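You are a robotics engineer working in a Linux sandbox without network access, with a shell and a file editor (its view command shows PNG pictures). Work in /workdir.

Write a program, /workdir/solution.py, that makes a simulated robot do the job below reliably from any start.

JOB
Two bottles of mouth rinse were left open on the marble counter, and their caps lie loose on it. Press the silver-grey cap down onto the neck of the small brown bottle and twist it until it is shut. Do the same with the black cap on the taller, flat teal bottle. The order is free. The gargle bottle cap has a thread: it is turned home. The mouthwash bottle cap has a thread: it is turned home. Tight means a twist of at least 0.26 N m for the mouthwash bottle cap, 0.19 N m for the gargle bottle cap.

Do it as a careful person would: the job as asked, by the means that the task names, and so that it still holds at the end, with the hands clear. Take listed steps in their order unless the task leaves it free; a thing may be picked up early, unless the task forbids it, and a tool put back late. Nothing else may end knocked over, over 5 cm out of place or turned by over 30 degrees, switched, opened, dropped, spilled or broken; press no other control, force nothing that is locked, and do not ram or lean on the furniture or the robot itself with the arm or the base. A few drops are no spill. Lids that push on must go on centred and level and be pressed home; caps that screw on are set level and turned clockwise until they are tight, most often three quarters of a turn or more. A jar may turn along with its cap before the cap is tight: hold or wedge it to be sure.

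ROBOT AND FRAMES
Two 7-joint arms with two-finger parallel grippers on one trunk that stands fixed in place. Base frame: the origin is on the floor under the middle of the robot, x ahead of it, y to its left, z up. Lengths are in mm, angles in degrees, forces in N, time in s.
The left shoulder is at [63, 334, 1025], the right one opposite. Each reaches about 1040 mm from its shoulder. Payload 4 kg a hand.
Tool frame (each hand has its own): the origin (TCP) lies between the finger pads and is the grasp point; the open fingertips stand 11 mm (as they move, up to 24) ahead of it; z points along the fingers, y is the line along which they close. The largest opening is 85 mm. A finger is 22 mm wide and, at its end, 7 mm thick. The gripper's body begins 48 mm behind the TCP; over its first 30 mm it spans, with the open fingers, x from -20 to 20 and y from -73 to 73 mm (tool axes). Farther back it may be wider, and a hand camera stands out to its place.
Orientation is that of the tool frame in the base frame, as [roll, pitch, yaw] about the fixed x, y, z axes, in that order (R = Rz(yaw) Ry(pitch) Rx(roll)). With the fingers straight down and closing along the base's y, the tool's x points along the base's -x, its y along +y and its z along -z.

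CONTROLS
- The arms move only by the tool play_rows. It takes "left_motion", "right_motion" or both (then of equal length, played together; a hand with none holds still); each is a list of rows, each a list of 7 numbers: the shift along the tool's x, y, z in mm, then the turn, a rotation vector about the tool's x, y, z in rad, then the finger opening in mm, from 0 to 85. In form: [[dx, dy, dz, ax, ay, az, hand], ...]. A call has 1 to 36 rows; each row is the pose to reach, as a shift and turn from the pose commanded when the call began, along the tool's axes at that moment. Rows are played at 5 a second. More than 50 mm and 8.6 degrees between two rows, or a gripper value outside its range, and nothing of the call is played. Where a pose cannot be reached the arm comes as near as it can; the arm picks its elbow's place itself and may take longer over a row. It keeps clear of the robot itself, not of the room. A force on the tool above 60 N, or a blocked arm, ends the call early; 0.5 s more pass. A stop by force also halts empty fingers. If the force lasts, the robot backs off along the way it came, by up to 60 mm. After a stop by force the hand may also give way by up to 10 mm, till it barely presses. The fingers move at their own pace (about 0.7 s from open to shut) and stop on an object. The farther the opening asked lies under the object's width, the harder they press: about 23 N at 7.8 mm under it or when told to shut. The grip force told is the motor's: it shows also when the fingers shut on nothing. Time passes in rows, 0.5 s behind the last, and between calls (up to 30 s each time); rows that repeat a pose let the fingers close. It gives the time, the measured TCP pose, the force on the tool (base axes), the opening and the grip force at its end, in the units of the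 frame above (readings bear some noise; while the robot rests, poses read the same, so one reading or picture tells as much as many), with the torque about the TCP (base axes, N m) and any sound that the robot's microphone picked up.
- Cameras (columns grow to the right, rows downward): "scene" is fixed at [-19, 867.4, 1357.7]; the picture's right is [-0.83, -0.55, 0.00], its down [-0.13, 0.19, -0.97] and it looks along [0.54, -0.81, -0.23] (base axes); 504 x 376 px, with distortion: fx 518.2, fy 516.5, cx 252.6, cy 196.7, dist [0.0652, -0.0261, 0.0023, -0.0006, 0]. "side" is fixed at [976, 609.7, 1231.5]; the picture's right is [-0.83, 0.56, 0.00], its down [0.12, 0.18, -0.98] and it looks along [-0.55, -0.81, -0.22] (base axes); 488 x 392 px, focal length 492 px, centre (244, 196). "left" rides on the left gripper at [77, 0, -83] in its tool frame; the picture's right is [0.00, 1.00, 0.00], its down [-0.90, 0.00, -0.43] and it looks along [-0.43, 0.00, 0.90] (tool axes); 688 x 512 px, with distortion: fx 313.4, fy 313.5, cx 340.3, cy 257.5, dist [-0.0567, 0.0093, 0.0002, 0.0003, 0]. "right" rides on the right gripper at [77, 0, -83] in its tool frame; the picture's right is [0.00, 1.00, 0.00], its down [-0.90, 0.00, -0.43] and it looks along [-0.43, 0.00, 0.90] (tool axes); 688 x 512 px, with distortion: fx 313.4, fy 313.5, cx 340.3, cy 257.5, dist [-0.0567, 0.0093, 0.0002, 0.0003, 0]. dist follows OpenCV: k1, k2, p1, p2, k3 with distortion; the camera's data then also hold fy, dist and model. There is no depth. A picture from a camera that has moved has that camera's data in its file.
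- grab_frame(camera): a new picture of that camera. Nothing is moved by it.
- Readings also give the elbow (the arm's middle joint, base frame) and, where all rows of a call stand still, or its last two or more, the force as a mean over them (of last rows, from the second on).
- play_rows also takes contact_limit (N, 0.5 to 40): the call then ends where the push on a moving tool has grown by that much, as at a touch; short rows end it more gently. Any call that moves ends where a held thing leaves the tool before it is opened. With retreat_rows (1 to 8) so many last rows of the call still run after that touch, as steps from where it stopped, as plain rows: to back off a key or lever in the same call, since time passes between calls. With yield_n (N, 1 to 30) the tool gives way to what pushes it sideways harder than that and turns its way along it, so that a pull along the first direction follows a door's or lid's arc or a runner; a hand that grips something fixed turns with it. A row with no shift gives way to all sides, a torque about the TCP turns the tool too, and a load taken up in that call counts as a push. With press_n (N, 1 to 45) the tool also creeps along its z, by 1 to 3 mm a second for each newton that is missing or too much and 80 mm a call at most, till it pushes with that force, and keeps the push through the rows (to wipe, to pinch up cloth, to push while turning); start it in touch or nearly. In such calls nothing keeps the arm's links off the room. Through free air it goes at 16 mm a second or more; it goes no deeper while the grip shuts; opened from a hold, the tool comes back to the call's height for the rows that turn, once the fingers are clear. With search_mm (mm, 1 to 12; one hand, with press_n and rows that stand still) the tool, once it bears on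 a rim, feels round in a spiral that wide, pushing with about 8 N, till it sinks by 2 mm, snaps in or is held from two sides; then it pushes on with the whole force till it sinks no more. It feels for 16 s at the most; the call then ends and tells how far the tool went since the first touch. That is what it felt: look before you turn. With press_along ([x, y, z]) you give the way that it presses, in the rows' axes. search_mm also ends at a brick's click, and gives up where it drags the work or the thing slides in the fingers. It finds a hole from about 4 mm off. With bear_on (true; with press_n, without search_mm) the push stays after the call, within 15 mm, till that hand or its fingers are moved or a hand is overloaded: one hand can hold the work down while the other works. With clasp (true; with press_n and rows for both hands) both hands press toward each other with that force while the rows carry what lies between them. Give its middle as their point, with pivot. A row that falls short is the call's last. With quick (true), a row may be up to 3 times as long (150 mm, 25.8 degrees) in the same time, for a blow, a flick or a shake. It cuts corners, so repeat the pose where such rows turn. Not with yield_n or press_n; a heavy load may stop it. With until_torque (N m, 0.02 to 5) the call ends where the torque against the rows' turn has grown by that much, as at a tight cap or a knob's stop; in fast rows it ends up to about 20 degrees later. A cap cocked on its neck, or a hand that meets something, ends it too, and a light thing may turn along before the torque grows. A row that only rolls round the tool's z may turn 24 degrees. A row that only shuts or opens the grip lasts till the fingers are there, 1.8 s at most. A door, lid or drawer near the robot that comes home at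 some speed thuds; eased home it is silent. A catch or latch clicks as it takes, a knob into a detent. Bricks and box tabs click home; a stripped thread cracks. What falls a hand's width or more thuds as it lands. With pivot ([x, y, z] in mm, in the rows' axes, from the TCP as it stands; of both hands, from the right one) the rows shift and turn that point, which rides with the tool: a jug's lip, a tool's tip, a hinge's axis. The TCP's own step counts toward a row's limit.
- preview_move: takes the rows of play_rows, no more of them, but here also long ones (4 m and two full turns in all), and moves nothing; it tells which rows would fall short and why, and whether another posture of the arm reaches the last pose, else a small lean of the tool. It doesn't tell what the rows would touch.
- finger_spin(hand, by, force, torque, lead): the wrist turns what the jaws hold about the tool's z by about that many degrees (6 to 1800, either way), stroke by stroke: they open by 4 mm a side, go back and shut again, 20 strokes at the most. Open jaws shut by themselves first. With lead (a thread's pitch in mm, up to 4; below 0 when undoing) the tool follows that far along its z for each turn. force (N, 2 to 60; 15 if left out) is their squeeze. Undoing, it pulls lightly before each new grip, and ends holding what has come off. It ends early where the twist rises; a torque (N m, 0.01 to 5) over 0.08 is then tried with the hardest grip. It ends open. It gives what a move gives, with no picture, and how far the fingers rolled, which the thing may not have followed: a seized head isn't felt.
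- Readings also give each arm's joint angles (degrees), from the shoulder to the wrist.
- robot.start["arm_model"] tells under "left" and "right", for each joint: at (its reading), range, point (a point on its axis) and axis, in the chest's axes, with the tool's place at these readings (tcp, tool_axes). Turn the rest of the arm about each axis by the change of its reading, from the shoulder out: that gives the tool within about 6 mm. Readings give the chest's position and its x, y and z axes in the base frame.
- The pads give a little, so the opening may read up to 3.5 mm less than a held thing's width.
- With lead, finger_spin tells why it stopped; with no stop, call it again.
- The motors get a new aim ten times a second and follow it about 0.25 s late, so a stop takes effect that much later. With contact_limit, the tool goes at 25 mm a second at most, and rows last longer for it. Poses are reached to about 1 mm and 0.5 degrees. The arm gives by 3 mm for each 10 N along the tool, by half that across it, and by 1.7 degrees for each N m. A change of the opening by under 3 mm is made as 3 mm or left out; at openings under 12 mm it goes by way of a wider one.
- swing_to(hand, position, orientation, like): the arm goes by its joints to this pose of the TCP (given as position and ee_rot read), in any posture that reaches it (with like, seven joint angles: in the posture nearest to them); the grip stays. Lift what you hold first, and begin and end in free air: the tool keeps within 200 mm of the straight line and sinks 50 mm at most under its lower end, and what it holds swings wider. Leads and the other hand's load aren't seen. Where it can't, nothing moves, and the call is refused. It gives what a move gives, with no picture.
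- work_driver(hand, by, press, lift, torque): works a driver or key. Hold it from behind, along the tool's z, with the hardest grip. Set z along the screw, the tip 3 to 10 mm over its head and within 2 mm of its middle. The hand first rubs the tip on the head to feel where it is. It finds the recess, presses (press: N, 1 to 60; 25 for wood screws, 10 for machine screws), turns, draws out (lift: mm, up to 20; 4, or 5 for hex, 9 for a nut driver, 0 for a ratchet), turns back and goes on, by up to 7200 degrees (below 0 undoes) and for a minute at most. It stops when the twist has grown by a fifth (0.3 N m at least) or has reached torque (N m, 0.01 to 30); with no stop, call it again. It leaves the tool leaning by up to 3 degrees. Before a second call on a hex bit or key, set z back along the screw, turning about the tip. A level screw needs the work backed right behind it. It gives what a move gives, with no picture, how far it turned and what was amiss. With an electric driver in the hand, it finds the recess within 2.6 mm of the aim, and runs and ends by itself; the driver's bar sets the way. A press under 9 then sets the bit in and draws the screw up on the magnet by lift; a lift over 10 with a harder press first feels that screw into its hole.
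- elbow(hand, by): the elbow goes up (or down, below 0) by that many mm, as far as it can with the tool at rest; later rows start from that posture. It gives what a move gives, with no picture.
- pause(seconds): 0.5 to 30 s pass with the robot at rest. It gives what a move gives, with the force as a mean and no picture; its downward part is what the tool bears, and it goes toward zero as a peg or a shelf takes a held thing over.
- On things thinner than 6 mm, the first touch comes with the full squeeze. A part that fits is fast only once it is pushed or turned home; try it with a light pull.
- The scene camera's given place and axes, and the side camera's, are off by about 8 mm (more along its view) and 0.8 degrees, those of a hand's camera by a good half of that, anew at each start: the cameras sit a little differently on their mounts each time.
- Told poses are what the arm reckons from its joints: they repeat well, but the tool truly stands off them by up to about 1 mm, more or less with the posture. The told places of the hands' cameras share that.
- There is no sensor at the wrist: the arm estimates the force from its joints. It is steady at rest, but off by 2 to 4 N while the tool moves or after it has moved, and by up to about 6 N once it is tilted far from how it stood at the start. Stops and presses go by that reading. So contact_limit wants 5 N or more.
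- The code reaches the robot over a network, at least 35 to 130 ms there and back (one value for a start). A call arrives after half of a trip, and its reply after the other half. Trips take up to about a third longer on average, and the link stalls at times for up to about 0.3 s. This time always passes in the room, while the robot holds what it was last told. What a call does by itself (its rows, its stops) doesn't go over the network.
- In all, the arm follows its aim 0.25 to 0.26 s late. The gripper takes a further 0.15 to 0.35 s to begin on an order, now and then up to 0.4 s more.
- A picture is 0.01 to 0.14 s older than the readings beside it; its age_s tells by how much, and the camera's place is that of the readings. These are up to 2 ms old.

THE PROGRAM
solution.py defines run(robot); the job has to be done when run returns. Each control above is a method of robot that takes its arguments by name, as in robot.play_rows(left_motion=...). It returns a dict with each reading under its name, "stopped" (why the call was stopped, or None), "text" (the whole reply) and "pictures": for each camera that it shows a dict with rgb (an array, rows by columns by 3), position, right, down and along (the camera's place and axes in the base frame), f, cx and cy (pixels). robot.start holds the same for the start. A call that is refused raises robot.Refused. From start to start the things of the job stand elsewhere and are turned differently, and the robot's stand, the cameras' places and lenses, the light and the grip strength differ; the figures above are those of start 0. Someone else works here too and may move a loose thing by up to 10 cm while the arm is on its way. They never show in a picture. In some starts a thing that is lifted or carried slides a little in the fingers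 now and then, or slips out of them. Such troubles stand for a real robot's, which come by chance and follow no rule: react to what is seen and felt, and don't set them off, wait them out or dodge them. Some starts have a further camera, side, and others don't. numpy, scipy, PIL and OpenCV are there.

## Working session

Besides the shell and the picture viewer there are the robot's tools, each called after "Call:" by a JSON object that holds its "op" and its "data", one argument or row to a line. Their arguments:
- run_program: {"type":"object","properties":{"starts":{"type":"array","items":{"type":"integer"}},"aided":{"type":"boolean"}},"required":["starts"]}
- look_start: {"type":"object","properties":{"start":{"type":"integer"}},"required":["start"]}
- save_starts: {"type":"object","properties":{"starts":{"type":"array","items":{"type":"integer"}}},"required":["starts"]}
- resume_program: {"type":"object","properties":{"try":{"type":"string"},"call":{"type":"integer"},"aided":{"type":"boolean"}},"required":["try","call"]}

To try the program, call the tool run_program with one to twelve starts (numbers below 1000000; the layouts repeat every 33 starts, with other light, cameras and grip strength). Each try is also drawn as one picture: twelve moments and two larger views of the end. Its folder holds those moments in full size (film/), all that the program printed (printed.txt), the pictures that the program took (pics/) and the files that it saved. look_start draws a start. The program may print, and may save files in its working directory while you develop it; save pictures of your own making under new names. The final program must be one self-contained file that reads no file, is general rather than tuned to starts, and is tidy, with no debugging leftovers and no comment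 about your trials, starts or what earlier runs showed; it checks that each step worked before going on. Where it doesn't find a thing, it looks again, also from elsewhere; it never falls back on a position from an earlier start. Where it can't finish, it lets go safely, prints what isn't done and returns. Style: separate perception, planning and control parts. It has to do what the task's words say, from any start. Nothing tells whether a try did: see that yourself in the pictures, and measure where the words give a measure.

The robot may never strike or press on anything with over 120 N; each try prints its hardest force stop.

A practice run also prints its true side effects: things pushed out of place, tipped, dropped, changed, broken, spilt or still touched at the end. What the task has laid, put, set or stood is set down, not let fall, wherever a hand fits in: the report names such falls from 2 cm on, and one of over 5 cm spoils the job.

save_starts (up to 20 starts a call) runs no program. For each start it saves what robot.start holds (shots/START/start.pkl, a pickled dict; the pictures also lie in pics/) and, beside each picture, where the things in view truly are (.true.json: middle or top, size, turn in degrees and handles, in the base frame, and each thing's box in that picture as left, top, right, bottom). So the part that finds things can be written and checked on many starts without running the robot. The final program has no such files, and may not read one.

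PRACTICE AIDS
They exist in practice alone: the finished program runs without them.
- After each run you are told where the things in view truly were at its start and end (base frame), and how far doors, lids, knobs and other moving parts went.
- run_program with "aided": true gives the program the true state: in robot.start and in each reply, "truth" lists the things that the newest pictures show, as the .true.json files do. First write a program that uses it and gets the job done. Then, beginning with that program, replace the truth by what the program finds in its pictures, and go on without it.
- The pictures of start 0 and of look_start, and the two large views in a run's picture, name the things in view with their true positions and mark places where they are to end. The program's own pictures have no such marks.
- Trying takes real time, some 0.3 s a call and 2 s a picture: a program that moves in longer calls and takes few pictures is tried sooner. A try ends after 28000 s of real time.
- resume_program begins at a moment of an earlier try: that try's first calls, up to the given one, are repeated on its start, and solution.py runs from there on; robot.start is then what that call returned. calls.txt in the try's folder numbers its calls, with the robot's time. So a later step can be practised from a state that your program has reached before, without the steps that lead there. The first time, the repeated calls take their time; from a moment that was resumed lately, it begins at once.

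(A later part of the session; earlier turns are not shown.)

```bash
cd /workdir && cat src/30_planning.py
```

```text
# ======================================================================================
# Planning: which hand takes what from where, and along which paths
# ======================================================================================

MARGINS = (14.0, 5.0)      # room kept around the hand: the first that can be had
LEAST_MARGIN = 2.5         # what is left of it once a plan is under way
ROOMY = 35.0               # more room than this is no better
LIFT = 14.0                # things are carried low, so that one that slips doesn't fall far
CAP_OPENING = 62.0
CAP_GRIP_HEIGHT, CAP_GRIP_LEAD = 12.0, 14.0
CAP_BELOW_TCP = CAP_GRIP_HEIGHT + CAP_GRIP_LEAD
HOVER_GAP = 7.0
STROKE = 104.0             # the capping hand's turn, half of it to either side of the holder's heading
# Ways to take a thing, as (pitch, height of the grip, how far its axis lies ahead of the TCP).
CAP_WAYS = [(90.0, CAP_GRIP_HEIGHT, CAP_GRIP_LEAD), (72.0, 14.5, CAP_GRIP_LEAD), (55.0, 16.5, CAP_GRIP_LEAD)]
LYING_WAYS = [(90.0, CAP_RADIUS, 10.0), (72.0, CAP_RADIUS, 12.0), (55.0, CAP_RADIUS, 14.0)]
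BOTTLE_WAYS = {GARGLE: [(20.0, 60.0, 6.0), (40.0, 66.0, 10.0), (55.0, 68.0, 16.0)],
               MOUTHWASH: [(15.0, 140.0, 10.0), (32.0, 140.0, 16.0), (45.0, 142.0, 20.0)]}
STEEP, SHALLOW = 106.0, 28.0      # the pitches between which a hand tips a cap over
TWISTS = (0.0, -8.0, 8.0, -15.0, 15.0, -21.0, 21.0)    # the jaws square a flat bottle up


def rest_pose(hand):
    """Well to the side, where the other arm can't reach."""
    return make_pose((440.0, 470.0 * SIDE[hand], 1200.0), 20.0 * SIDE[hand], 50.0)


def start_pose(hand, pitch):
    """Where a reach begins: a level hand needs its wrist bent the other way than at rest."""
    if pitch > 30.0:
        return make_pose((500.0, 320.0 * SIDE[hand], 1180.0), 0.0, 50.0)
    return make_pose((620.0, 270.0 * SIDE[hand], 1170.0), -15.0 * SIDE[hand], 10.0)


def survey_poses(hand, elsewhere):
    """Three poses from which a hand overlooks the counter, out of two such sets."""
    usual = [(540, 150, 1135, -10, 40), (640, 110, 1150, 0, 65), (660, 290, 1150, -60, 50)]
    others = [(520, 60, 1150, 12, 48), (590, 200, 1170, -25, 62), (690, 230, 1145, -35, 55)]
    return np.array(others if elsewhere else usual) * (1, SIDE[hand], 1, SIDE[hand], 1)


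def arm_span(hand, poses):
    """From the shoulder to the wrist."""
    return poses[..., :3] - WRIST_TO_TCP * tool_axes(poses)[..., 2] - SHOULDER[hand]


def in_reach(hand, poses, spare=0.0):
    """Whether the arm has these poses within its length and its wrist's range, elbow up."""
    span = arm_span(hand, poses)
    length, outward = np.linalg.norm(span, axis=-1, keepdims=True), unit(span)
    cosine = np.clip((length ** 2 + FOREARM ** 2 - UPPER_ARM ** 2) / (2 * length * FOREARM), -1, 1)
    forearm = outward * cosine - unit(UP - outward * outward[..., 2:]) * np.sqrt(1 - cosine ** 2)
    bend = np.degrees(np.arccos(np.clip((forearm * tool_axes(poses)[..., 2]).sum(-1), -1, 1)))
    twist = np.abs(poses[..., 3] - bearing(span))
    return (length[..., 0] > 270) & (length[..., 0] < 727 - spare) & (bend < 113) & (twist < 150)


def sample(path, step=15.0):
    """Poses along a path, so that no part of the hand moves much more than a step between two."""
    poses = [path[0][None]]
    for a, b in zip(path, path[1:]):
        travel = np.linalg.norm((b - a)[:3]) + 3.0 * np.linalg.norm((b - a)[3:])
        poses.append(np.linspace(a, b, int(travel / step) + 2)[1:])
    return np.vstack(poses)


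def path_length(path):
    return sum(np.linalg.norm((b - a) * (1, 1, 1, 2, 2)) for a, b in zip(path, path[1:]))


def legs(start, end, length):
    """The poses that cut a straight way into legs of this length at the most."""
    return np.linspace(start, end, int(path_length([start, end]) / length) + 2)[1:]


class Space:
    """The room that one hand has. It may come close to the thing `near`; `load` is what it
    carries, as points in the tool frame; `partner` is the other hand's pose and opening."""

    def __init__(self, world, hand, opening, near=None, load=None, partner=None):
        self.world, self.hand, self.near, self.partner = world, hand, near, partner
        self.own = len(hand_points(opening))
        self.points = hand_points(opening) if load is None else np.vstack([hand_points(opening), load])

    def room(self, poses):
        """The least gap around the hand for each pose; below zero where the pose won't do."""
        gaps = np.full(len(poses), -1.0)
        reached = np.flatnonzero(in_reach(self.hand, poses))
        for part in np.array_split(reached, len(reached) // 100 + 1) if len(reached) else ():
            gaps[part] = self.gaps(poses[part])
        return gaps

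    def along(self, path):
        poses = sample(path)
        if not in_reach(self.hand, poses).all():
            return -1.0
        coarse = self.gaps(poses[::4]).min()
        return coarse if coarse < LEAST_MARGIN else self.gaps(poses).min()

    def placed(self, poses):
        return self.points @ np.swapaxes(tool_axes(poses), 1, 2) + poses[:, None, :3]

    def gaps(self, poses):
        points = self.placed(poses)
        own = points[:, :self.own]
        gaps = np.minimum(self.world.clutter.distance(points).min(axis=1), ROOMY)
        fouled = ((own[..., 0] > self.world.edge - 10) & (own[..., 2] < self.world.top + 2.5)).any(axis=1)
        for shape, thing in self.world.things.items():
            if shape == self.near:
                fouled |= thing.distance(own).min(axis=1) < 2.5
            else:
                gaps = np.minimum(gaps, thing.distance(points).min(axis=1))
        if self.partner is not None:
            pose, opening = self.partner
            local = (points - pose[:3]) @ tool_axes(pose)
            lows, highs = np.swapaxes(hand_boxes(opening), 0, 1)
            close = ((local > lows.min(0) - ROOMY) & (local < highs.max(0) + ROOMY)).all(axis=-1)
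            outside = np.maximum(np.maximum(lows - local[close][:, None], local[close][:, None] - highs), 0)
            np.minimum.at(gaps, np.nonzero(close)[0], np.linalg.norm(outside, axis=-1).min(axis=1) - 4.0)
        return np.where(fouled, -1.0, gaps)


@dataclass(frozen=True, eq=False)
class Grasp:
    """A way to take a thing: the path runs from the start pose over `above` and the stand-off
    to the grip. `twist` is the turn that the closing jaws give to a flat bottle."""
    hand: str
    thing: Thing
    opening: float
    path: list
    twist: float = 0.0
    cost: float = 0.0

    @property
    def grip(self):
        return self.path[-1]

    @property
    def load(self):
        """Points on the held thing in the tool frame, whether the jaws square it up or not."""
        held = [replace(self.thing, yaw=self.thing.yaw + twist).points() for twist in {0.0, self.twist}]
        return (np.vstack(held) - self.grip[:3]) @ tool_axes(self.grip)

    def pose_at(self, foot, heading):
        """The hand's pose with the held thing standing on `foot`."""
        offset = Rotation.from_euler("z", heading - self.grip[3], degrees=True).apply(
            self.grip[:3] - self.thing.foot)
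        return make_pose((*(foot + offset)[:2], self.grip[2]), heading, self.grip[4])

    def lowered(self, pose):
        """This pose of the hand, at the height where the held thing stands."""
        return shifted(pose, (self.grip[2] - pose[2]) * UP)

    def thing_at(self, pose):
        """The held thing, with the hand at this pose."""
        turn = pose[3] - self.grip[3]
        offset = Rotation.from_euler("z", turn, degrees=True).apply(self.thing.foot - self.grip[:3])
        return replace(self.thing, foot=pose[:3] + offset, yaw=self.thing.yaw + self.twist + turn)

    def aimed_at(self, seen):
        """The same grasp, of the thing as it is seen now."""
        grip = self.pose_at(seen.foot, self.grip[3] + seen.yaw - self.thing.yaw)
        return replace(self, thing=seen, path=[*self.path[:-1], shifted(grip, (seen.foot - self.thing.foot) * UP)])

    def carrying(self, world, partner=None):
        shape = self.thing.shape
        return Space(world.without(shape), self.hand, shape.width, load=self.load, partner=partner)


def grip_pose(thing, heading, pitch, height, lead):
    """The pose that has the thing's axis, at this height, `lead` ahead of the TCP."""
    pose = make_pose(thing.foot + height * UP, heading, pitch)
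    return shifted(pose, -lead * tool_axes(pose)[:, 2])


def tipping_pose(cap, heading, pitch, height):
    """The pose that has the middle of a cap between the fingertips, at this height."""
    return grip_pose(cap, heading, pitch, height, 18.0)


def way_down(space, pose, margin):
    """A free path from the start pose to this one, from above, or None."""
    start = start_pose(space.hand, pose[4])
    homeward = level(bearing(SHOULDER[space.hand] - pose[:3]))
    for pull, height in itertools.product((0, 60, 120, 180), (290, 220, 150)):
        above = shifted(pose, pull * homeward + max(space.world.top + height - pose[2], 0) * UP)
        if space.along([above, pose]) >= margin and space.along([start, above]) >= margin:
            return [start, above, pose]
    return None


def way_in(space, grip, margin):
    """A free path from the start pose over a stand-off to a grip pose, with its room, or None."""
    back = -tool_axes(grip)[:, 2]
    offs = [(45, 0)] if space.near in CAPS else [(85, 10), (55, 60), (10, 115)]
    for behind, over in offs:
        stand_off = shifted(grip, behind * back + over * UP)
        room = space.along([stand_off, grip])
        path = room >= margin and way_down(space, stand_off, min(room, margin + 8))
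        if path:
            return [*path, grip], room
    return None


def way_out(space, pose, between_fingers):
    """A path back to the start pose, as free as can be had."""
    for margin in (*MARGINS, 0.0):
        if between_fingers:
            path = (way_in(space, pose, margin) or [None])[0]
        else:
            path = way_down(space, pose, margin)
        if path:
            return path[::-1]
    back = shifted(pose, -(30.0 if between_fingers else 0.0) * tool_axes(pose)[:, 2])
    homeward = level(bearing(SHOULDER[space.hand] - pose[:3]))
    above = shifted(back, 90 * homeward * (pose[4] > 60) + max(space.world.top + 270 - back[2], 0) * UP)
    return [pose, back, above, start_pose(space.hand, pose[4])]


def grasps(world, hand, shape, ways, margin, partner=None, facing=None):
    """Grasps of a thing, best first. `ways` lists (pitch, grip height, lead); `facing` is the
    heading liked best, by default the one straight out from the shoulder."""
    thing = world.thing(shape)
    outward = bearing(thing.foot - SHOULDER[hand])
    if thing.has_heading:
        headings = [(wrap(thing.yaw + end + twist), twist) for end in (0, 180) for twist in TWISTS]
    else:
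        headings = [(outward + turn, 0.0) for turn in range(-120, 121, 10)]
    opening = CAP_OPENING if shape in CAPS else WIDE_OPEN
    space = Space(world, hand, opening, near=shape, partner=partner)
    options = [(grip_pose(thing, heading, *way), twist, 6.0 * rank)
               for rank, way in enumerate(ways) for heading, twist in headings]
    rooms = space.room(np.array([pose for pose, _, _ in options]))
    liked = outward if facing is None else facing
    failures = [sum(path_length([pose, failed]) < 30.0 for failed in world.failed) for pose, _, _ in options]
    costs = [0.15 * abs(pose[3] - liked) + 0.6 * abs(twist) + extra + 20.0 * failed - room
             for (pose, twist, extra), room, failed in zip(options, rooms, failures)]
    usable = [index for index in np.argsort(costs) if rooms[index] >= margin and failures[index] < 2]
    for index in usable[:12]:
        found = way_in(space, options[index][0], margin)
        if found:
            path, room = found
            yield Grasp(hand, thing, opening, path, options[index][1],
                        costs[index] + rooms[index] - room)


@dataclass(frozen=True, eq=False)
class Move:
    """Take a thing with `grasp`, lift it, carry it through the poses of `path` and set it down."""
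    grasp: Grasp
    path: list

    @property
    def end(self):
        return self.grasp.lowered(self.path[-1])

    def poses_from(self, grip):
        """The path for a grip that isn't quite the planned one."""
        return [shifted(pose, (grip[2] + LIFT - pose[2]) * UP) for pose in (grip, *self.path[1:])]


def plan_carry(world, grasp, end, margin, detours=True):
    """A move low over the counter, to a pose that has the held thing standing, or None."""
    space = grasp.carrying(world)
    a, b = shifted(grasp.grip, LIFT * UP), shifted(end, LIFT * UP)
    if space.along([a, b]) >= margin:
        return Move(grasp, [a, b])
    if not detours:
        return None
    vias = np.array([make_pose(a[:3] + reach * level(turn), heading, a[4])
                     for reach in (40, 80, 130, 190) for turn in np.arange(0.0, 360.0, 22.5)
                     for heading in {a[3], (a[3] + b[3]) / 2, b[3]}])
    vias = vias[[grasp.thing_at(via).foot[0] > world.edge + 30 for via in vias]]
    vias = vias[space.room(vias) >= margin]
    for via in sorted(vias, key=lambda via: path_length([a, via, b]))[:40]:
        if space.along([a, via]) >= margin and space.along([via, b]) >= margin:
            return Move(grasp, [a, via, b])
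    return None


def hover_pose(bottle, heading):
    """Where the capping hand has the cap just over the neck."""
    return make_pose(bottle.foot + (bottle.shape.height + HOVER_GAP + CAP_BELOW_TCP) * UP, heading, 90.0)


def can_pick(hand, cap):
    pick = grip_pose(cap, 0.0, 90.0, CAP_GRIP_HEIGHT, CAP_GRIP_LEAD)
    return in_reach(hand, shifted(pick, 45 * UP), spare=3.0)


def plan_fetch(world, job, holder, hold, margin):
    """The capping hand's grasp of the cap and its path to the held bottle's neck, or None.
    It arrives with its fingers to the left and right of the cap as the holder's camera sees it."""
    capper, partner = OTHER[holder], (hold, job.bottle.width)
    hover = hover_pose(world.things[job.bottle], hold[3])
    closing_in = Space(world.without(job.cap), capper, job.cap.width, job.bottle, partner=partner)
    for grasp in itertools.islice(grasps(world, capper, job.cap, CAP_WAYS[:1], margin, partner, hold[3]), 2):
        space = grasp.carrying(world, partner)
        lifted = shifted(grasp.grip, LIFT * UP)
        vias = np.array([make_pose(hover[:3] + reach * level(turn), heading, 90.0)
                         for reach in (70, 100, 130) for turn in np.arange(0.0, 360.0, 20.0)
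                         for heading in (hover[3], lifted[3])])
        vias = vias[vias[:, 0] > world.edge + 15]
        vias = vias[space.room(vias) >= margin]
        for via in sorted(vias, key=lambda via: path_length([lifted, via, hover]))[:16]:
            if space.along([lifted, via]) >= margin and closing_in.along([via, hover]) >= margin:
                return grasp, [lifted, via, hover]
    return None


def plan_regrip(world, job, holder, hold):
    """The capping hand's grasp of a cap that already sits on the held bottle's neck."""
    bottle = world.things[job.bottle]
    space = Space(world, OTHER[holder], CAP_OPENING, job.bottle, partner=(hold, job.bottle.width))
    grip = grip_pose(bottle.seated_cap, hold[3], *CAP_WAYS[0])
    for margin in MARGINS:
        path = way_down(space, shifted(hover_pose(bottle, hold[3]), 8 * UP), margin)
        if path:
            return Grasp(OTHER[holder], bottle.seated_cap, CAP_OPENING, [*path, grip])
    raise Trouble(f"there is no room to reach the {job.cap.name} on its bottle")


def stations(world, job, grasp, margin):
    """Poses in which this grasp holds the bottle where the other hand can cap it, with costs."""
    capper = OTHER[grasp.hand]
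    rest = world.without(job.bottle).without(job.cap)
    turning = Space(rest, capper, CAP_OPENING)
    found = []
    for inset, y in itertools.product((36, 46, 58, 75, 100), np.arange(-260.0, 261.0, 20.0)):
        bottle = Thing(job.bottle, np.array([world.edge + inset, y, world.top]))
        hover = hover_pose(bottle, 0.0)
        if not in_reach(capper, hover, spare=5.0):
            continue
        sweep = np.array([shifted(hover_pose(bottle, turn), -25 * UP) for turn in range(-150, 151, 30)])
        room = turning.gaps(sweep).min()
        if room < margin:
            continue
        strain = max(np.linalg.norm(arm_span(capper, hover)) - 695, 0)
        for heading in -SIDE[grasp.hand] * np.arange(-10.0, 91.0, 10.0):
            pose = grasp.pose_at(bottle.foot, heading)
            turns = np.array([hover_pose(bottle, heading + way * STROKE / 2) for way in (-1, 1)])
            if in_reach(capper, turns).all() and grasp.thing_at(pose).points()[:, 0].min() > world.edge + 5:
                found.append((pose, 0.1 * path_length([grasp.grip, pose]) + 0.6 * max(70 - inset, 0)
                              + 0.5 * strain - 0.5 * room))
    if not found:
        return []
    rooms = grasp.carrying(world).room(np.array([pose for pose, _ in found]))
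    ranked = [(pose, cost - room) for (pose, cost), room in zip(found, rooms) if room >= margin]
    return [pose for pose, _ in sorted(ranked, key=lambda station: station[1])]


def spread(poses, count, apart):
    """The first poses of a list that aren't much like an earlier one."""
    chosen = []
    for pose in poses:
        if len(chosen) < count and all(path_length([pose, other]) >= apart for other in chosen):
            chosen.append(pose)
    return chosen


def plan_holds(world, job, holder, margin):
    """Moves by which this hand brings the bottle to a station, best first. If the world has the
    cap in it, the other hand must be able to fetch that, too."""
    cap = world.things.get(job.cap)
    if cap and not can_pick(OTHER[holder], cap):
        return
    for grasp in itertools.islice(grasps(world, holder, job.bottle, job.holds, margin), 2):
        options = [hold for hold in stations(world, job, grasp, margin)
                   if not cap or grasp.thing_at(hold).distance(cap.foot) > 55]
        blocked = []
        for hold in spread(options, 16, apart=25.0):
            if not cap or plan_fetch(world.with_thing(grasp.thing_at(hold)), job, holder, hold, margin):
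                move = plan_carry(world, grasp, hold, margin, detours=False)
                if move:
                    yield move
                else:
                    blocked.append(hold)
        yield from filter(None, (plan_carry(world, grasp, hold, margin) for hold in blocked[:4]))


def plan_shift(world, shape, places, margin, headings, accept=None):
    """How one hand takes a thing to one of these places (the earlier the better) and leaves it
    there. `headings` gives a grasp's possible headings at the end; `accept` judges the result."""
    refused = set()
    for way in (CAP_WAYS if shape in CAPS else BOTTLE_WAYS[shape]) if places else ():
        options = [grasp for hand in HANDS
                   for grasp in itertools.islice(grasps(world, hand, shape, [way], margin), 3)]
        for grasp in sorted(options, key=lambda grasp: grasp.cost):
            ends = np.array([grasp.pose_at(place, heading) for place in places for heading in headings(grasp)])
            ends = ends[Space(world.without(shape), grasp.hand, grasp.opening, load=grasp.load).room(ends) >= margin]
            for end in spread(ends, 4, apart=45.0 if accept else 8.0):
                left = grasp.thing_at(end)
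                after, result = world.with_thing(left), (*np.round(left.foot), round(left.has_heading * left.yaw / 15))
                space = Space(after, grasp.hand, grasp.opening, near=shape)
                move = result not in refused and way_in(space, end, margin) and plan_carry(world, grasp, end, margin)
                if move and (accept is None or accept(after)):
                    return move
                if move:
                    refused.add(result)
    return None


def free_places(world, shape, insets, apart):
    """Places near the counter's edge and away from the other things, the nearest first."""
    places = [np.array([world.edge + inset, y, world.top])
              for inset in insets for y in np.arange(-330.0, 331.0, 30.0)]
    places = [place for place in places if world.clutter.distance(place + 15 * UP) > 50 and all(
        other.distance(place) > apart for other in world.without(shape).things.values())]
    return sorted(places, key=lambda place: np.linalg.norm(place - world.things[shape].foot))


def plan_cap_shift(world, job, holder, margin):
    """How the cap gets to where it is out of the bottle's way, and can be fetched during the hold."""
    caps = [Thing(job.cap, place) for place in free_places(world, job.cap, (42, 62, 90, 120), 65)
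            if can_pick(OTHER[holder], Thing(job.cap, place + (8, 0, 0)))]
    for hold in itertools.islice(plan_holds(world.without(job.cap), job, holder, margin), 16):
        swept = hold.grasp.carrying(world).placed(sample([*hold.grasp.path[2:], *hold.path], 30.0))
        held = hold.grasp.thing_at(hold.end)
        places = (cap.foot for cap in caps
                  if held.distance(cap.foot) > 70 and cap.distance(swept).min() > margin + 6
                  and plan_fetch(world.with_thing(held).with_thing(cap), job, holder, hold.end, margin + 3))
        move = plan_shift(world, job.cap, list(itertools.islice(places, 3)), margin,
                          lambda grasp: (grasp.grip[3], -30.0 * SIDE[grasp.hand]))
        if move:
            return move
    return None


def plan_start(world, job, holder, margin):
    """With the bottle where it is: the move to a station or, failing that, the cap's move that
    clears the way to one. None if there is neither."""
    for hand in (holder, OTHER[holder]):
        for move in plan_holds(world, job, hand, margin):
            return move
    return plan_cap_shift(world, job, holder, margin) if job.cap in world.things else None


def plan_job(world, job):
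    """The next move for a bottle that isn't shut yet, and whether it is the one for capping.
    Otherwise it puts the cap or the bottle where capping becomes possible."""
    bottle = world.thing(job.bottle)
    cap = bottle.seated_cap if bottle.capped else world.thing(job.cap)
    holder = max(HANDS, key=lambda hand: np.linalg.norm(cap.foot - SHOULDER[hand]))
    for margin in MARGINS:
        move = plan_start(world, job, holder, margin)
        if move:
            return move, move.grasp.thing is bottle
        move = plan_shift(world, job.bottle, free_places(world, job.bottle, (90, 125, 160), 80), margin,
                          lambda grasp: (-10.0 * SIDE[holder], -30.0 * SIDE[grasp.hand]),
                          lambda after: plan_start(after, job, holder, margin))
        if move:
            return move, False
    raise Trouble(f"there is no room to take the {job.bottle.name} and its cap")


def plan_return(world, home):
    """The move that takes a bottle back to where it stood, or right next to that."""
    for margin, (reach, slack) in itertools.product(MARGINS, ((0, 0), (12, 10), (28, 18))):
        places = [home.foot] + [home.foot + reach * level(turn) for turn in np.arange(0.0, 360.0, 45.0) if reach]

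        def headings(grasp):
            heading = grasp.grip[3] + wrap(home.yaw - grasp.thing.yaw - grasp.twist)
            return sorted({heading, heading - slack, heading + slack}, key=lambda h: abs(h - heading))

        move = plan_shift(world, home.shape, places, margin, headings)
        if move:
            return move
    raise Trouble(f"there is no room to put the {home.shape.name} back")


def plan_tipping(world, shape):
    """The move that brings a cap to a place and heading where the hand can tip it, or None. The
    hand points across the arm there, so that the wrist doesn't come to lie straight on the way."""
    cap = world.things[shape]
    places = [cap.foot] * bool(cap.foot[0] > world.edge + 32) + free_places(world, shape, (36, 60, 90), 60)
    for margin, way, hand in itertools.product(MARGINS, LYING_WAYS if cap.lying else CAP_WAYS, HANDS):
        space = Space(world.without(shape), hand, CAP_OPENING, near=shape)
        for grasp in itertools.islice(grasps(world, hand, shape, [way], margin), 2):
            for place, turn in itertools.product(places, (-60, 60, -40, 40, -80, 80, -100, 100)):
                end = grasp.pose_at(place, bearing(place - SHOULDER[hand]) + turn)
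                sweep = [tipping_pose(grasp.thing_at(end), end[3], pitch, CAP_RADIUS) for pitch in (STEEP, SHALLOW)]
                can_tip = space.along([end, *sweep]) >= margin and way_in(space, end, margin)
                move = can_tip and plan_carry(world, grasp, end, margin, detours=False)
                if move:
                    return move
    return None
```

```bash
cd /workdir && cat src/40_control.py
```

```text
# ======================================================================================
# Control: the arms, the fingers and the cameras
# ======================================================================================

TRAVEL, CAREFUL, GENTLE = 170.0, 90.0, 55.0      # mean speeds in mm/s
ROWS_PER_SECOND, MAX_ROWS = 5, 36
TOUCH, BUMP = 10.0, 14.0                         # contact limits in N
GIVE = 1.7                                       # degrees by which an arm gives for each N m


class Arm:
    """One arm with its hand. `readings` is shared by both arms and kept up to date by each."""

    def __init__(self, robot, hand, readings):
        self.robot, self.hand, self.readings = robot, hand, readings
        self.opening = WIDE_OPEN
        self.heading = 0.0

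    def read(self, name):
        return np.array(self.readings[f"{self.hand}_{name}"], dtype=float)

    @property
    def position(self):
        return self.read("position")

    @property
    def axes(self):
        return Rotation.from_euler("xyz", self.read("ee_rot"), degrees=True).as_matrix()

    @property
    def pose(self):
        _, y, z = self.axes.T
        heading = self.heading + wrap(bearing(np.cross(UP, y)) - self.heading)
        return make_pose(self.position, heading, np.degrees(np.arctan2(-z[2], z @ level(heading))))

    @property
    def width(self):
        return float(self.read("gripper_width"))

    @property
    def strain(self):
        """The torque about the upright on the resting hand, but for an offset. It is told by how
        far the arm gives, which is steadier than the arm's own estimate."""
        return self.pose[3] / GIVE

    def call(self, control, **arguments):
        try:
            reply = getattr(self.robot, control)(**arguments)
        except self.robot.Refused as refusal:
            raise Trouble(f"the {self.hand} arm refused a move: {refusal}") from refusal
        self.readings.update(reply)
        return reply

    def play(self, steps, **options):
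        """Plays rows, given as shift and turn in the tool's axes; the fingers keep their order."""
        rows = [[*map(float, step), float(self.opening)] for step in steps]
        return self.call("play_rows", **{f"{self.hand}_motion": rows}, **options)

    def swing(self, pose):
        """Goes by the joints, through free air, into the posture that has the elbow up. Where the
        arm finds no way, it tries once more from a little higher."""
        if path_length([self.pose, pose]) < 10.0:
            return
        angles = Rotation.from_matrix(tool_axes(pose)).as_euler("xyz", degrees=True)
        aim = dict(hand=self.hand, position=pose[:3].tolist(), orientation=angles.tolist(),
                   like=[0.0, 10.0, 0.0, 100.0, 0.0, 50.0 if pose[4] > 30.0 else -45.0, 0.0])
        try:
            self.call("swing_to", **aim)
        except Trouble:
            self.steer(shifted(self.pose, 25.0 * UP))
            self.call("swing_to", **aim)
        self.heading = pose[3]
        self.expect(pose)

    def steer(self, pose, speed=GENTLE, **options):
        """Moves straight to a pose, easing in and out. Returns why it stopped early, or None."""
        start, position, axes = self.pose, self.position, self.axes
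        change = pose - start
        seconds = max(np.linalg.norm(change[:3]) / speed, np.linalg.norm(change[3:]) / min(0.3 * speed, 25.0))
        count = int(np.ceil(seconds * ROWS_PER_SECOND)) + 1
        if count > MAX_ROWS:
            return self.steer(start + change / 2, speed, **options) or self.steer(pose, speed, **options)
        shares = np.arange(1, count + 1) / count
        poses = start + (shares ** 2 * (3 - 2 * shares))[:, None] * change
        turns = Rotation.from_matrix(axes.T @ tool_axes(poses)).as_rotvec()
        reply = self.play(np.hstack([(poses[:, :3] - position) @ axes, turns]), **options)
        self.heading = (start[3] + pose[3]) / 2
        return reply["stopped"]

    def move(self, pose, speed=GENTLE, **options):
        """Moves straight to a pose, and makes up for it if the arm's aim lay off, as after a press."""
        for _ in range(2):
            stopped = self.steer(pose, speed, **options)
            if stopped:
                raise Trouble(f"the {self.hand} hand was {stopped}")
            if np.linalg.norm(pose[:3] - self.position) < 2.5:
                break
        self.expect(pose)

    def follow(self, path, speed, **options):
        for pose in path:
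            if path_length([self.pose, pose]) > 1.5:
                self.move(pose, speed, **options)

    def roll(self, angle, pivot=np.zeros(3), **options):
        """Turns about the tool's z through a point of the tool frame, clockwise for a hand that
        points down."""
        count = int(np.ceil(abs(angle) / 8.0))
        turns = Rotation.from_euler("z", np.linspace(0, angle, count + 1)[1:, None], degrees=True)
        stopped = self.play(np.hstack([pivot - turns.apply(pivot), turns.as_rotvec()]), **options)["stopped"]
        if stopped:
            raise Trouble(f"the {self.hand} hand was {stopped}")

    def press(self, force, seconds):
        self.play([np.zeros(6)] * round(seconds * ROWS_PER_SECOND), press_n=force)

    def wait(self, seconds):
        self.call("pause", seconds=seconds)

    def expect(self, pose):
        miss = pose - self.pose
        if np.linalg.norm(miss[:3]) > 9.0 or np.linalg.norm(miss[3:]) > 4.0:
            raise Trouble(f"the {self.hand} hand fell short of its aim by {np.linalg.norm(miss[:3]):.0f} mm")

    def set_fingers(self, opening):
        self.opening = opening
        self.play([np.zeros(6)])

    def holds(self, shape):
        """Whether the fingers are shut on something of this width; a flat thing may be askew in them."""
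        return self.opening < shape.width and -5.0 < self.width - shape.width < (11.0 if shape.is_flat else 4.0)

    def expect_hold(self, shape):
        if not self.holds(shape):
            raise Trouble(f"the {shape.name} left the fingers")

    def grip(self, shape):
        self.set_fingers(0.0)
        if abs(self.width - shape.width) > 2.0:
            self.wait(1.0)
        if not self.holds(shape):
            raise Trouble(f"the fingers shut to {self.width:.0f} mm, which isn't the {shape.name}")

    def picture(self):
        """A picture from the hand at rest, with the tool's position and axes and the opening."""
        self.wait(0.5)
        reply = self.robot.grab_frame(camera=self.hand)
        return reply["pictures"][self.hand], self.position, self.axes, self.width
```

```bash
cd /workdir && cat src/50_job.py
```

```text
# ======================================================================================
# The job
# ======================================================================================

EASE = 9.0                 # by which the fingers open to let a thing stand between them
SEAT_FORCE = 8.0
MOST_STROKES = 4           # a cap that still turns freely after these has missed the thread
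SEAL_TWIST = 0.13          # from here on, a cap counts as resisting
WANTED_RESERVE, LEAST_RESERVE = 0.17, 0.08      # over the twist asked: the torque is an estimate
LOOK_EVERY = 40.0          # on the way down to a bottle, which someone may move meanwhile
LONGEST_HAUL = 30.0        # a bottle whose foot lags by this much still falls back onto it
PATIENCE = 6               # setbacks after which a cap is given up
ROUNDS = 24


class Handler:
    """Looks at things, takes, carries and leaves them, and keeps the picture of the world."""

    def __init__(self, robot):
        readings = dict(robot.start)
        self.arms = {hand: Arm(robot, hand, readings) for hand in HANDS}
        self.eyes = Eyes()
        self.world = None
        self.homes = {}        # bottle: where it stood when it was first taken
        self.grasps = {}       # hand: its grasp, from the first move till it has withdrawn
        self.trails = {}       # hand: the way back to where its load can be set down
        self.fallen = set()    # things that may have come to rest on either end
        self.upside_down = set()

    def look(self, hand):
        return self.eyes.prepare(View(hand, *self.arms[hand].picture()))

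    def survey(self, elsewhere):
        views = []
        for hand, arm in self.arms.items():
            arm.swing(rest_pose(hand))
        for hand, arm in self.arms.items():
            for pose in survey_poses(hand, elsewhere):
                arm.move(pose, TRAVEL)
                views.append(View(hand, *arm.picture()))
            arm.swing(rest_pose(hand))
        self.world = self.eyes.survey(views, self.world)

    def aim(self, grasp, close=False, slack=15.0):
        """Looks at the thing again and returns the grasp, set right by what is seen."""
        shape = grasp.thing.shape
        seen = self.eyes.track(self.look(grasp.hand), grasp.thing, close)
        if seen is None or np.linalg.norm(seen.foot - grasp.thing.foot) > slack:
            raise Trouble(f"the {shape.name} isn't where it was")
        if close and grasp.grip[4] < 25.0:
            self.world = self.world.levelled(seen.foot[2])
        self.world = self.world.with_thing(seen)
        self.grasps[grasp.hand] = grasp.aimed_at(seen)
        return self.grasps[grasp.hand]

    def approach(self, grasp):
        """Takes the open hand to a grasp's stand-off, with an eye on a bottle that it goes for."""
        arm, thing = self.arms[grasp.hand], grasp.thing
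        start, above, stand_off, _ = grasp.path
        arm.swing(start)
        arm.set_fingers(grasp.opening)
        self.grasps[grasp.hand] = grasp
        arm.follow([above], TRAVEL)
        for pose in [stand_off] if thing.shape in CAPS else legs(above, stand_off, LOOK_EVERY):
            if thing.shape not in CAPS and self.eyes.has_gone(self.look(grasp.hand), thing):
                raise Trouble(f"the {thing.shape.name} isn't where it was")
            arm.follow([pose], CAREFUL, contact_limit=BUMP)

    def take(self, grasp):
        self.approach(grasp)
        stand_off = grasp.path[-2]
        for share in (0.5, 1.0):
            grasp = self.aim(grasp)
            self.arms[grasp.hand].move(stand_off + share * (grasp.grip - stand_off), contact_limit=BUMP)
        return self.close_on(self.aim(grasp, close=True))

    def close_on(self, grasp):
        arm, shape = self.arms[grasp.hand], grasp.thing.shape
        arm.follow([grasp.grip], GENTLE)
        arm.grip(shape)
        self.trails[grasp.hand] = []
        if shape not in CAPS:
            self.homes.setdefault(shape, grasp.thing)
        return grasp

    def as_it_stands(self, grasp):
        """The grasp of a thing that has just been set down, from where the hand is."""
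        pose = self.arms[grasp.hand].pose
        return replace(grasp, thing=self.world.things[grasp.thing.shape], path=[pose], twist=0.0)

    def take_anew(self, grasp):
        """Grips a bottle that has just been set down, and that may have slid in the fingers."""
        return self.close_on(self.aim(self.as_it_stands(grasp), close=True, slack=TRACKING_REACH))

    def haul(self, grasp, pose):
        """Carries a bottle a short way, by feel and with an eye on it. One that has slid down would
        drag on the counter and tip over, so it is stood there and gripped anew."""
        arm, shape = self.arms[grasp.hand], grasp.thing.shape
        for _ in range(3):
            stopped = arm.steer(pose, GENTLE, contact_limit=TOUCH)
            if not stopped:
                arm.expect(pose)
            view = self.look(grasp.hand)
            arm.expect_hold(shape)
            if stopped or self.eyes.slide(view, grasp.thing_at(arm.pose)) > 6.0:
                self.set_down(grasp)
                self.take_anew(grasp)
                arm.move(shifted(arm.pose, (pose - arm.pose)[2] * UP))
            if not stopped:
                return
        raise Trouble(f"the {shape.name} keeps meeting something")

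    def carry(self, grasp, poses):
        arm, shape = self.arms[grasp.hand], grasp.thing.shape
        for pose in poses:
            if shape in CAPS:
                arm.move(pose, GENTLE)
                arm.expect_hold(shape)
            else:
                for leg in legs(arm.pose, pose, LONGEST_HAUL):
                    self.haul(grasp, leg)
            self.trails[grasp.hand].append(pose)

    def set_down(self, grasp):
        """Lowers the held thing till it stands, and eases the fingers off it."""
        arm = self.arms[grasp.hand]
        pose = grasp.lowered(arm.pose)
        arm.steer(shifted(pose, -0.5 * UP), 12.0, contact_limit=TOUCH)
        arm.set_fingers(grasp.thing.shape.width + EASE)
        del self.trails[grasp.hand]
        self.world = self.world.with_thing(grasp.thing_at(pose))
        arm.move(pose)

    def bring(self, grasp, move):
        self.carry(grasp, move.poses_from(grasp.grip))
        self.set_down(grasp)

    def put_back(self, grasp):
        """Takes a carried thing back the way it came. One that has slipped out is below the hand."""
        arm = self.arms[grasp.hand]
        arm.wait(1.0)
        if arm.holds(grasp.thing.shape):
            self.carry(grasp, self.trails[grasp.hand][::-1])
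            self.set_down(grasp)
        else:
            self.world = self.world.with_thing(grasp.thing_at(grasp.lowered(arm.pose)))
            self.fallen.add(grasp.thing.shape)
            del self.trails[grasp.hand]

    def withdraw(self, hand):
        """Puts back what the hand still carries, and takes it to its rest."""
        arm, grasp = self.arms[hand], self.grasps.get(hand)
        if hand in self.trails:
            self.put_back(grasp)
        if grasp:
            arm.set_fingers(grasp.opening)
            shape, other = grasp.thing.shape, self.arms[OTHER[hand]]
            space = Space(self.world, hand, grasp.opening, shape, partner=(other.pose, round(other.width)))
            thing = self.world.things.get(shape)
            path = way_out(space, arm.pose, thing is not None and thing.distance(arm.position) < 25.0)
            arm.follow(path[1:2], GENTLE)
            arm.follow(path[2:], TRAVEL)
            del self.grasps[hand]
        arm.swing(rest_pose(hand))
        arm.set_fingers(WIDE_OPEN)

    def shift(self, move):
        self.bring(self.take(move.grasp), move)
        self.withdraw(move.grasp.hand)

    def turn_over(self, move):
        """Turns a cap over. The hand tips it onto its side, unless it lies so already, turns back
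        round it with the fingers eased, so that it can't roll away, and tips it onto its end."""
        self.bring(self.take(move.grasp), move)
        arm, heading = self.arms[move.grasp.hand], move.end[3]
        cap = self.world.things[move.grasp.thing.shape]
        onto_side, onto_end = (11.0, 20.0), (CAP_RADIUS, 15.5)
        self.fallen.add(cap.shape)
        for taken_at, left_at in [onto_end] if cap.lying else [onto_side, onto_end]:
            arm.move(tipping_pose(cap, heading, STEEP, taken_at))
            arm.grip(cap.shape)
            arm.follow([tipping_pose(cap, heading, pitch, 27.0) for pitch in (STEEP, SHALLOW)], GENTLE)
            arm.move(tipping_pose(cap, heading, SHALLOW, left_at))
            arm.set_fingers(cap.shape.width + EASE)
        self.upside_down.discard(cap.shape)
        arm.move(shifted(move.end, 5.0 * UP))
        self.withdraw(arm.hand)

    def hold_at_station(self, move):
        """Brings a bottle to its station and grips it anew, since it may have slid on the way."""
        grasp = self.take(move.grasp)
        way_back = replace(move, path=move.poses_from(grasp.grip)[::-1])
        station = move.grasp.thing_at(move.end).foot
        for _ in range(3):
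            self.bring(grasp, move)
            grasp = self.take_anew(grasp)
            self.aim(grasp, close=True)
            grasp = self.grasps[grasp.hand] = self.as_it_stands(grasp)
            end = grasp.pose_at(station, move.end[3])
            if np.linalg.norm((end - grasp.grip)[:4]) < 6.0:
                break
            move = Move(grasp, [grasp.grip, end])
        return grasp, way_back


class Capping:
    """Puts a job's cap on its bottle, which one hand holds at a station with the grasp `hold`."""

    def __init__(self, handler, job, hold):
        self.handler, self.job, self.bottle, self.heading = handler, job, hold.thing, hold.grip[3]
        self.holder, self.capper = handler.arms[hold.hand], handler.arms[OTHER[hold.hand]]
        self.seat = None       # the capper's pose on the neck's axis
        self.trail = []        # the way that the cap has come

    def fetch(self):
        handler, job = self.handler, self.job
        fetches = (plan_fetch(handler.world, job, self.holder.hand, self.holder.pose, margin)
                   for margin in (*MARGINS, LEAST_MARGIN))
        for grasp, path in filter(None, fetches):
            grasp = handler.take(grasp)
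            handler.world = handler.world.without(job.cap)
            return handler.carry(grasp, [shifted(grasp.grip, LIFT * UP), *path[1:]])
        raise Trouble(f"there is no room to fetch the {job.cap.name}")

    def find_on_neck(self):
        """Takes up the work on a cap that is on the neck already."""
        grasp = plan_regrip(self.handler.world, self.job, self.holder.hand, self.holder.pose)
        self.handler.approach(grasp)
        self.capper.move(grasp.grip, contact_limit=BUMP)
        self.seat = grasp.grip

    def centre(self, aside):
        """Brings the cap's rim just over the neck, as the holder's camera sees both. Returns the
        rim's middle in the capper's tool frame."""
        target = self.bottle.foot + (self.bottle.shape.height + HOVER_GAP) * UP + aside * level(self.heading)
        below = CAP_BELOW_TCP
        for _ in range(5):
            views = [self.handler.look(arm.hand) for arm in (self.holder, self.capper)]
            rim, offset = self.handler.eyes.held_cap(*views, self.job.cap, below)
            if np.linalg.norm((target - rim) * (1, 1, 0.4)) < 1.3:
                return offset @ self.capper.axes
            below = -offset[2]
            self.capper.move(shifted(self.capper.pose, target - rim), contact_limit=BUMP)
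        raise Trouble(f"the {self.job.cap.name} doesn't come to rest over the neck")

    def set_on(self, aside):
        """Presses the cap down onto the neck, and turns it under that push so that the thread catches."""
        capper, rim = self.capper, self.centre(aside)
        capper.roll(-STROKE / 2, rim)
        self.trail = self.handler.trails.pop(capper.hand)
        capper.press(SEAT_FORCE, seconds=2.8)
        capper.roll(STROKE, rim, press_n=SEAT_FORCE)
        self.seat = make_pose(capper.position + capper.axes @ rim + CAP_BELOW_TCP * UP, self.heading, 90.0)

    def lift_off(self):
        self.grip_anew(0.0)
        self.capper.move(hover_pose(self.bottle, self.heading), contact_limit=TOUCH)
        self.handler.trails[self.capper.hand] = self.trail

    def grip_anew(self, turn):
        self.capper.set_fingers(CAP_OPENING)
        self.capper.move(make_pose(self.seat[:3], self.heading + turn, 90.0), TRAVEL)
        self.capper.grip(self.job.cap)

    def stroke(self, wanted):
        """Turns the cap clockwise, by small steps once it resists, till the twist is as wanted or the
        stroke is at its end. Returns the greatest twist that has come through to the holder."""
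        self.grip_anew(STROKE / 2)
        relaxed, turned, twist = self.holder.strain, 0.0, 0.0
        while twist < wanted and turned < STROKE - 4.0:
            step = 10.0 if twist < SEAL_TWIST else 1.3
            self.capper.roll(step)
            turned += step
            twist = max(twist, relaxed - self.holder.strain)
        return twist

    def screw_home(self):
        """Turns the cap on, stroke by stroke, and returns the greatest twist that it has borne."""
        wanted, twist = self.job.tight + WANTED_RESERVE, 0.0
        for _ in range(MOST_STROKES):
            twist = max(twist, self.stroke(wanted))
            if twist >= wanted:
                break
        return twist

    def run(self):
        """A cap looks alike from both ends: one that has fallen and then finds no thread is upside down."""
        cap, asides, least = self.job.cap, [2.0, -2.0], self.job.tight + LEAST_RESERVE
        if self.bottle.capped:
            self.find_on_neck()
        else:
            self.fetch()
            self.set_on(0.0)
        while (twist := self.screw_home()) < least and asides:
            self.lift_off()
            if cap in self.handler.fallen and self.trail:
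                self.handler.upside_down.add(cap)
                raise Trouble(f"the {cap.name} turns freely, as it does upside down")
            print(f"the {cap.name} turns freely; setting it on anew")
            self.set_on(asides.pop(0))
        self.capper.set_fingers(CAP_OPENING)
        self.capper.move(shifted(self.capper.pose, 22.0 * UP))
        if twist < least:
            raise Trouble(f"the {cap.name} doesn't get tight")
        print(f"the {cap.name} is tight: it has borne a twist of {twist:.2f} N m")


class Worker:
    """Goes round by round: looks over the counter, and does the next thing that is left to do."""

    def __init__(self, robot):
        self.handler = Handler(robot)
        self.shut = set()
        self.setbacks = dict.fromkeys(JOBS, 0)

    def is_shut(self, job):
        bottle = self.handler.world.things.get(job.bottle) if self.handler.world else None
        return job in self.shut and bottle is not None and bottle.capped

    def is_home(self, job):
        home = self.handler.homes.get(job.bottle)
        bottle = home and self.handler.world.things.get(job.bottle)
        return not home or (bottle is not None and np.linalg.norm(bottle.foot - home.foot) < 35.0
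                            and abs(wrap(bottle.yaw - home.yaw)) < 26.0)

    def wants_cap(self, job):
        return not self.is_shut(job) and self.setbacks[job] < PATIENCE

    def wants_return(self, job):
        return not self.is_home(job) and self.setbacks[job] < PATIENCE + 2

    def send_home(self, job):
        self.handler.shift(plan_return(self.handler.world, self.handler.homes[job.bottle]))

    def right_cap(self, job):
        """Turns a fallen cap over, or makes room for that."""
        move = plan_tipping(self.handler.world, job.cap)
        if move:
            self.handler.turn_over(move)
        elif not self.is_home(job):
            self.send_home(job)
        else:
            raise Trouble(f"there is no room to turn the {job.cap.name} over")

    def advance(self, job):
        handler = self.handler
        if not self.wants_cap(job):
            return self.send_home(job)
        cap = handler.world.things.get(job.cap)
        if cap and (cap.lying or job.cap in handler.upside_down):
            return self.right_cap(job)
        move, for_capping = plan_job(handler.world, job)
        if not for_capping:
            return handler.shift(move)
        hold, way_back = handler.hold_at_station(move)
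        Capping(handler, job, hold).run()
        self.shut.add(job)
        handler.withdraw(OTHER[hold.hand])
        handler.bring(hold, way_back)
        handler.withdraw(hold.hand)

    def let_go(self):
        """Withdraws both hands, the later one first; tells whether they have come clear."""
        handler = self.handler
        busy = list(handler.grasps)[::-1]
        if busy:
            handler.world = replace(handler.world, failed=(*handler.world.failed, handler.grasps[busy[0]].grip))
        for hand in dict.fromkeys([*busy, *HANDS]):
            for _ in range(3):
                try:
                    handler.withdraw(hand)
                    break
                except Trouble as trouble:
                    print(trouble)
        return not handler.grasps

    def work(self):
        for _ in range(ROUNDS):
            job = None
            try:
                self.handler.survey(elsewhere=sum(self.setbacks.values()) % 2 == 1)
                left = [job for job in JOBS if self.wants_cap(job) or self.wants_return(job)]
                if not left:
                    break
                job = min(left, key=lambda job: self.setbacks[job] // 2)
                self.advance(job)
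            except (Trouble, ValueError, cv2.error) as trouble:      # the latter from a picture that shows too little
                print(f"{trouble}; letting go and looking again")
                for each in [job] if job else JOBS:
                    self.setbacks[each] += 1
                if not self.let_go():
                    break

    def report(self):
        for job in JOBS:
            if not self.is_shut(job):
                print(f"not done: the {job.cap.name} isn't tight on its bottle")
            if not self.is_home(job):
                print(f"not done: the {job.bottle.name} isn't back at its place")


def run(robot):
    worker = Worker(robot)
    worker.work()
    worker.report()
```

```bash
cd /workdir && ls tools; cat tools/p.sh; cat tools/k30*; cat tools/mk.sh; cat tools/t.sh; cat tools/k35*; ls src tools/dev* 2>/dev/null; nproc
```

```text
ba.py
ba2.py
ba3.py
c1.py
dev.py
e2.py
e3.py
e4.py
e5.py
ed.py
f1.py
geo.py
h1.py
k1.py
k10.py
k11.py
k12.py
k13.py
k14.py
k15.py
k16.py
k17.py
k18.py
k19.py
k2.py
k20.py
k21.py
k22.py
k23.py
k24.py
k25.py
k26.py
k27.py
k28.py
k29.py
k3.py
k30.py
k31.py
k32.py
k33.py
k34.py
k35.py
k4.py
k5.py
k6.py
k7.py
k8.py
k9.py
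layouts.json
lib.py
maps.pkl
mk.sh
off.py
p.sh
sheet.py
slide.py
slide2.py
sum.sh
t.sh
t1.py
t2.py
truth_eyes.py
tw.py
tw_series.py
v1.py
v2.py
v3.py
v4.py
x.sh
x1.py
x2.py
x3.py
x4.py
x5.py
x6.py
x7.py
xd.sh
#!/bin/bash
cd /workdir; t=$1; shift; cat src/10*.py src/20*.py src/30*.py tools/off.py tools/$t.py > /tmp/p_$t.py; OMP_NUM_THREADS=1 OPENBLAS_NUM_THREADS=1 python3 /tmp/p_$t.py "$@"
D={}
for k in 'ab': D.update(pickle.load(open(f'/tmp/centre_{k}.pkl','rb')))
rows=[]
for run,(cal,items) in D.items():
    E=Eyes(); E.mounts,E.whites,E.plane,E.edge=cal
    for e,e2,j,seen,tb,T in items:
        job=JOBS[j]; a,b=E.prepare(mkview(e)),E.prepare(mkview(e2))
        if job.cap.name not in T: continue
        cap=np.array(T[job.cap.name]['centre'])-10*UP
        if b.opening>40: continue
        try: rim,off=E.held_cap(a,b,job.cap,26.0)
        except Trouble as t: print(run,e['n'],t); continue
        facing = np.sign((a.camera.position - b.tool_position) @ b.tool_axes[:, 0])
        zs=np.arange(4.0,24.0); pts=np.array([[11*facing,b.opening/2+3,z] for z in zs])@b.tool_axes.T+b.tool_position
        vis=a.sees(pts); z0=zs[vis].min() if vis.any() else 99
        ax=np.array([level(bearing(a.tool_axes[:,2])),level(bearing(a.tool_axes[:,2])+90),UP])
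        err=ax@((rim-seen)-(cap-tb)); told=ax@((b.tool_position+off-seen)-(cap-tb))
        rows.append((j,z0,*err,*told))
        if len(sys.argv)>1 or np.hypot(*err[:2])>1.5: print(run,e['n'],j,'from z',z0,'pitch',round(np.degrees(-np.arcsin(a.tool_axes[2,2]))),'fit',err,'told',told)
R=np.array(rows)
for j in (0,1):
    r=R[R[:,0]==j]; print(j,len(r),'fit mean',r[:,2:5].mean(0),'sd',r[:,2:5].std(0),'max',np.hypot(r[:,2],r[:,3]).max(),'| told mean',r[:,5:8].mean(0),'sd',r[:,5:8].std(0),'max',np.hypot(r[:,5],r[:,6]).max())
#!/bin/bash
cd /workdir
case $1 in
 truth) (cat src/10_models.py; sed -n '/^CLUT/,/return Clutter/p' tools/tw.py; cat tools/truth_eyes.py src/30_planning.py src/40_control.py src/50_job.py tools/dev.py) > solution.py;;
 dev) cat src/*.py tools/dev.py > solution.py;;
 final) cat src/*.py > solution.py;;
esac
python3 -c "import ast;ast.parse(open('/workdir/solution.py').read())" && wc -l solution.py
#!/bin/bash
# t.sh TEST argA argB : two halves in parallel
cd /workdir; cat src/10_models.py src/30_planning.py tools/tw.py tools/t1.py > /tmp/t.py; [ $1 != t1 ] && cat src/10_models.py src/30_planning.py tools/tw.py <(sed '/^if __name__/,$d' tools/t1.py) tools/$1.py > /tmp/t.py
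export OMP_NUM_THREADS=1 OPENBLAS_NUM_THREADS=1; (python3 /tmp/t.py "$2" > /tmp/a.txt 2>&1 & python3 /tmp/t.py "$3" > /tmp/b.txt 2>&1; wait); cat /tmp/a.txt /tmp/b.txt
ims=[]
for run,n,cap in eval(sys.argv[1]):
    S=shots(run); E=Eyes(); E.set_up([mkview(e) for e in surveys(S)[0]])
    e=next(e for e in S if e['n']==n); v=E.prepare(mkview(e)); th=replace(tthing(TR(e),GARGLE),capped=cap)
    print(run,n,'plane',E.plane,'share',share_in_sight(v,th))
    for z in (0,E.plane-850):
      for step,count in ((4.0,5),(1.6,12),(1.3,3)):
        s,sc=fit([v],replace(th,foot=th.foot+z*UP),step,count,4.0 if 'aim' in e['tag'] else 0,turn=10.0); print('  ',round(z,1),step,s.foot-th.foot,round(sc,2),round(colour_support([v],s),2))
    ims.append(draw(v,th,(0,255,0)))
sheet(ims,2,'/tmp/a.png',1.0)
tools/dev.py

src:
10_models.py
20_perception.py
30_planning.py
40_control.py
50_job.py
2
```

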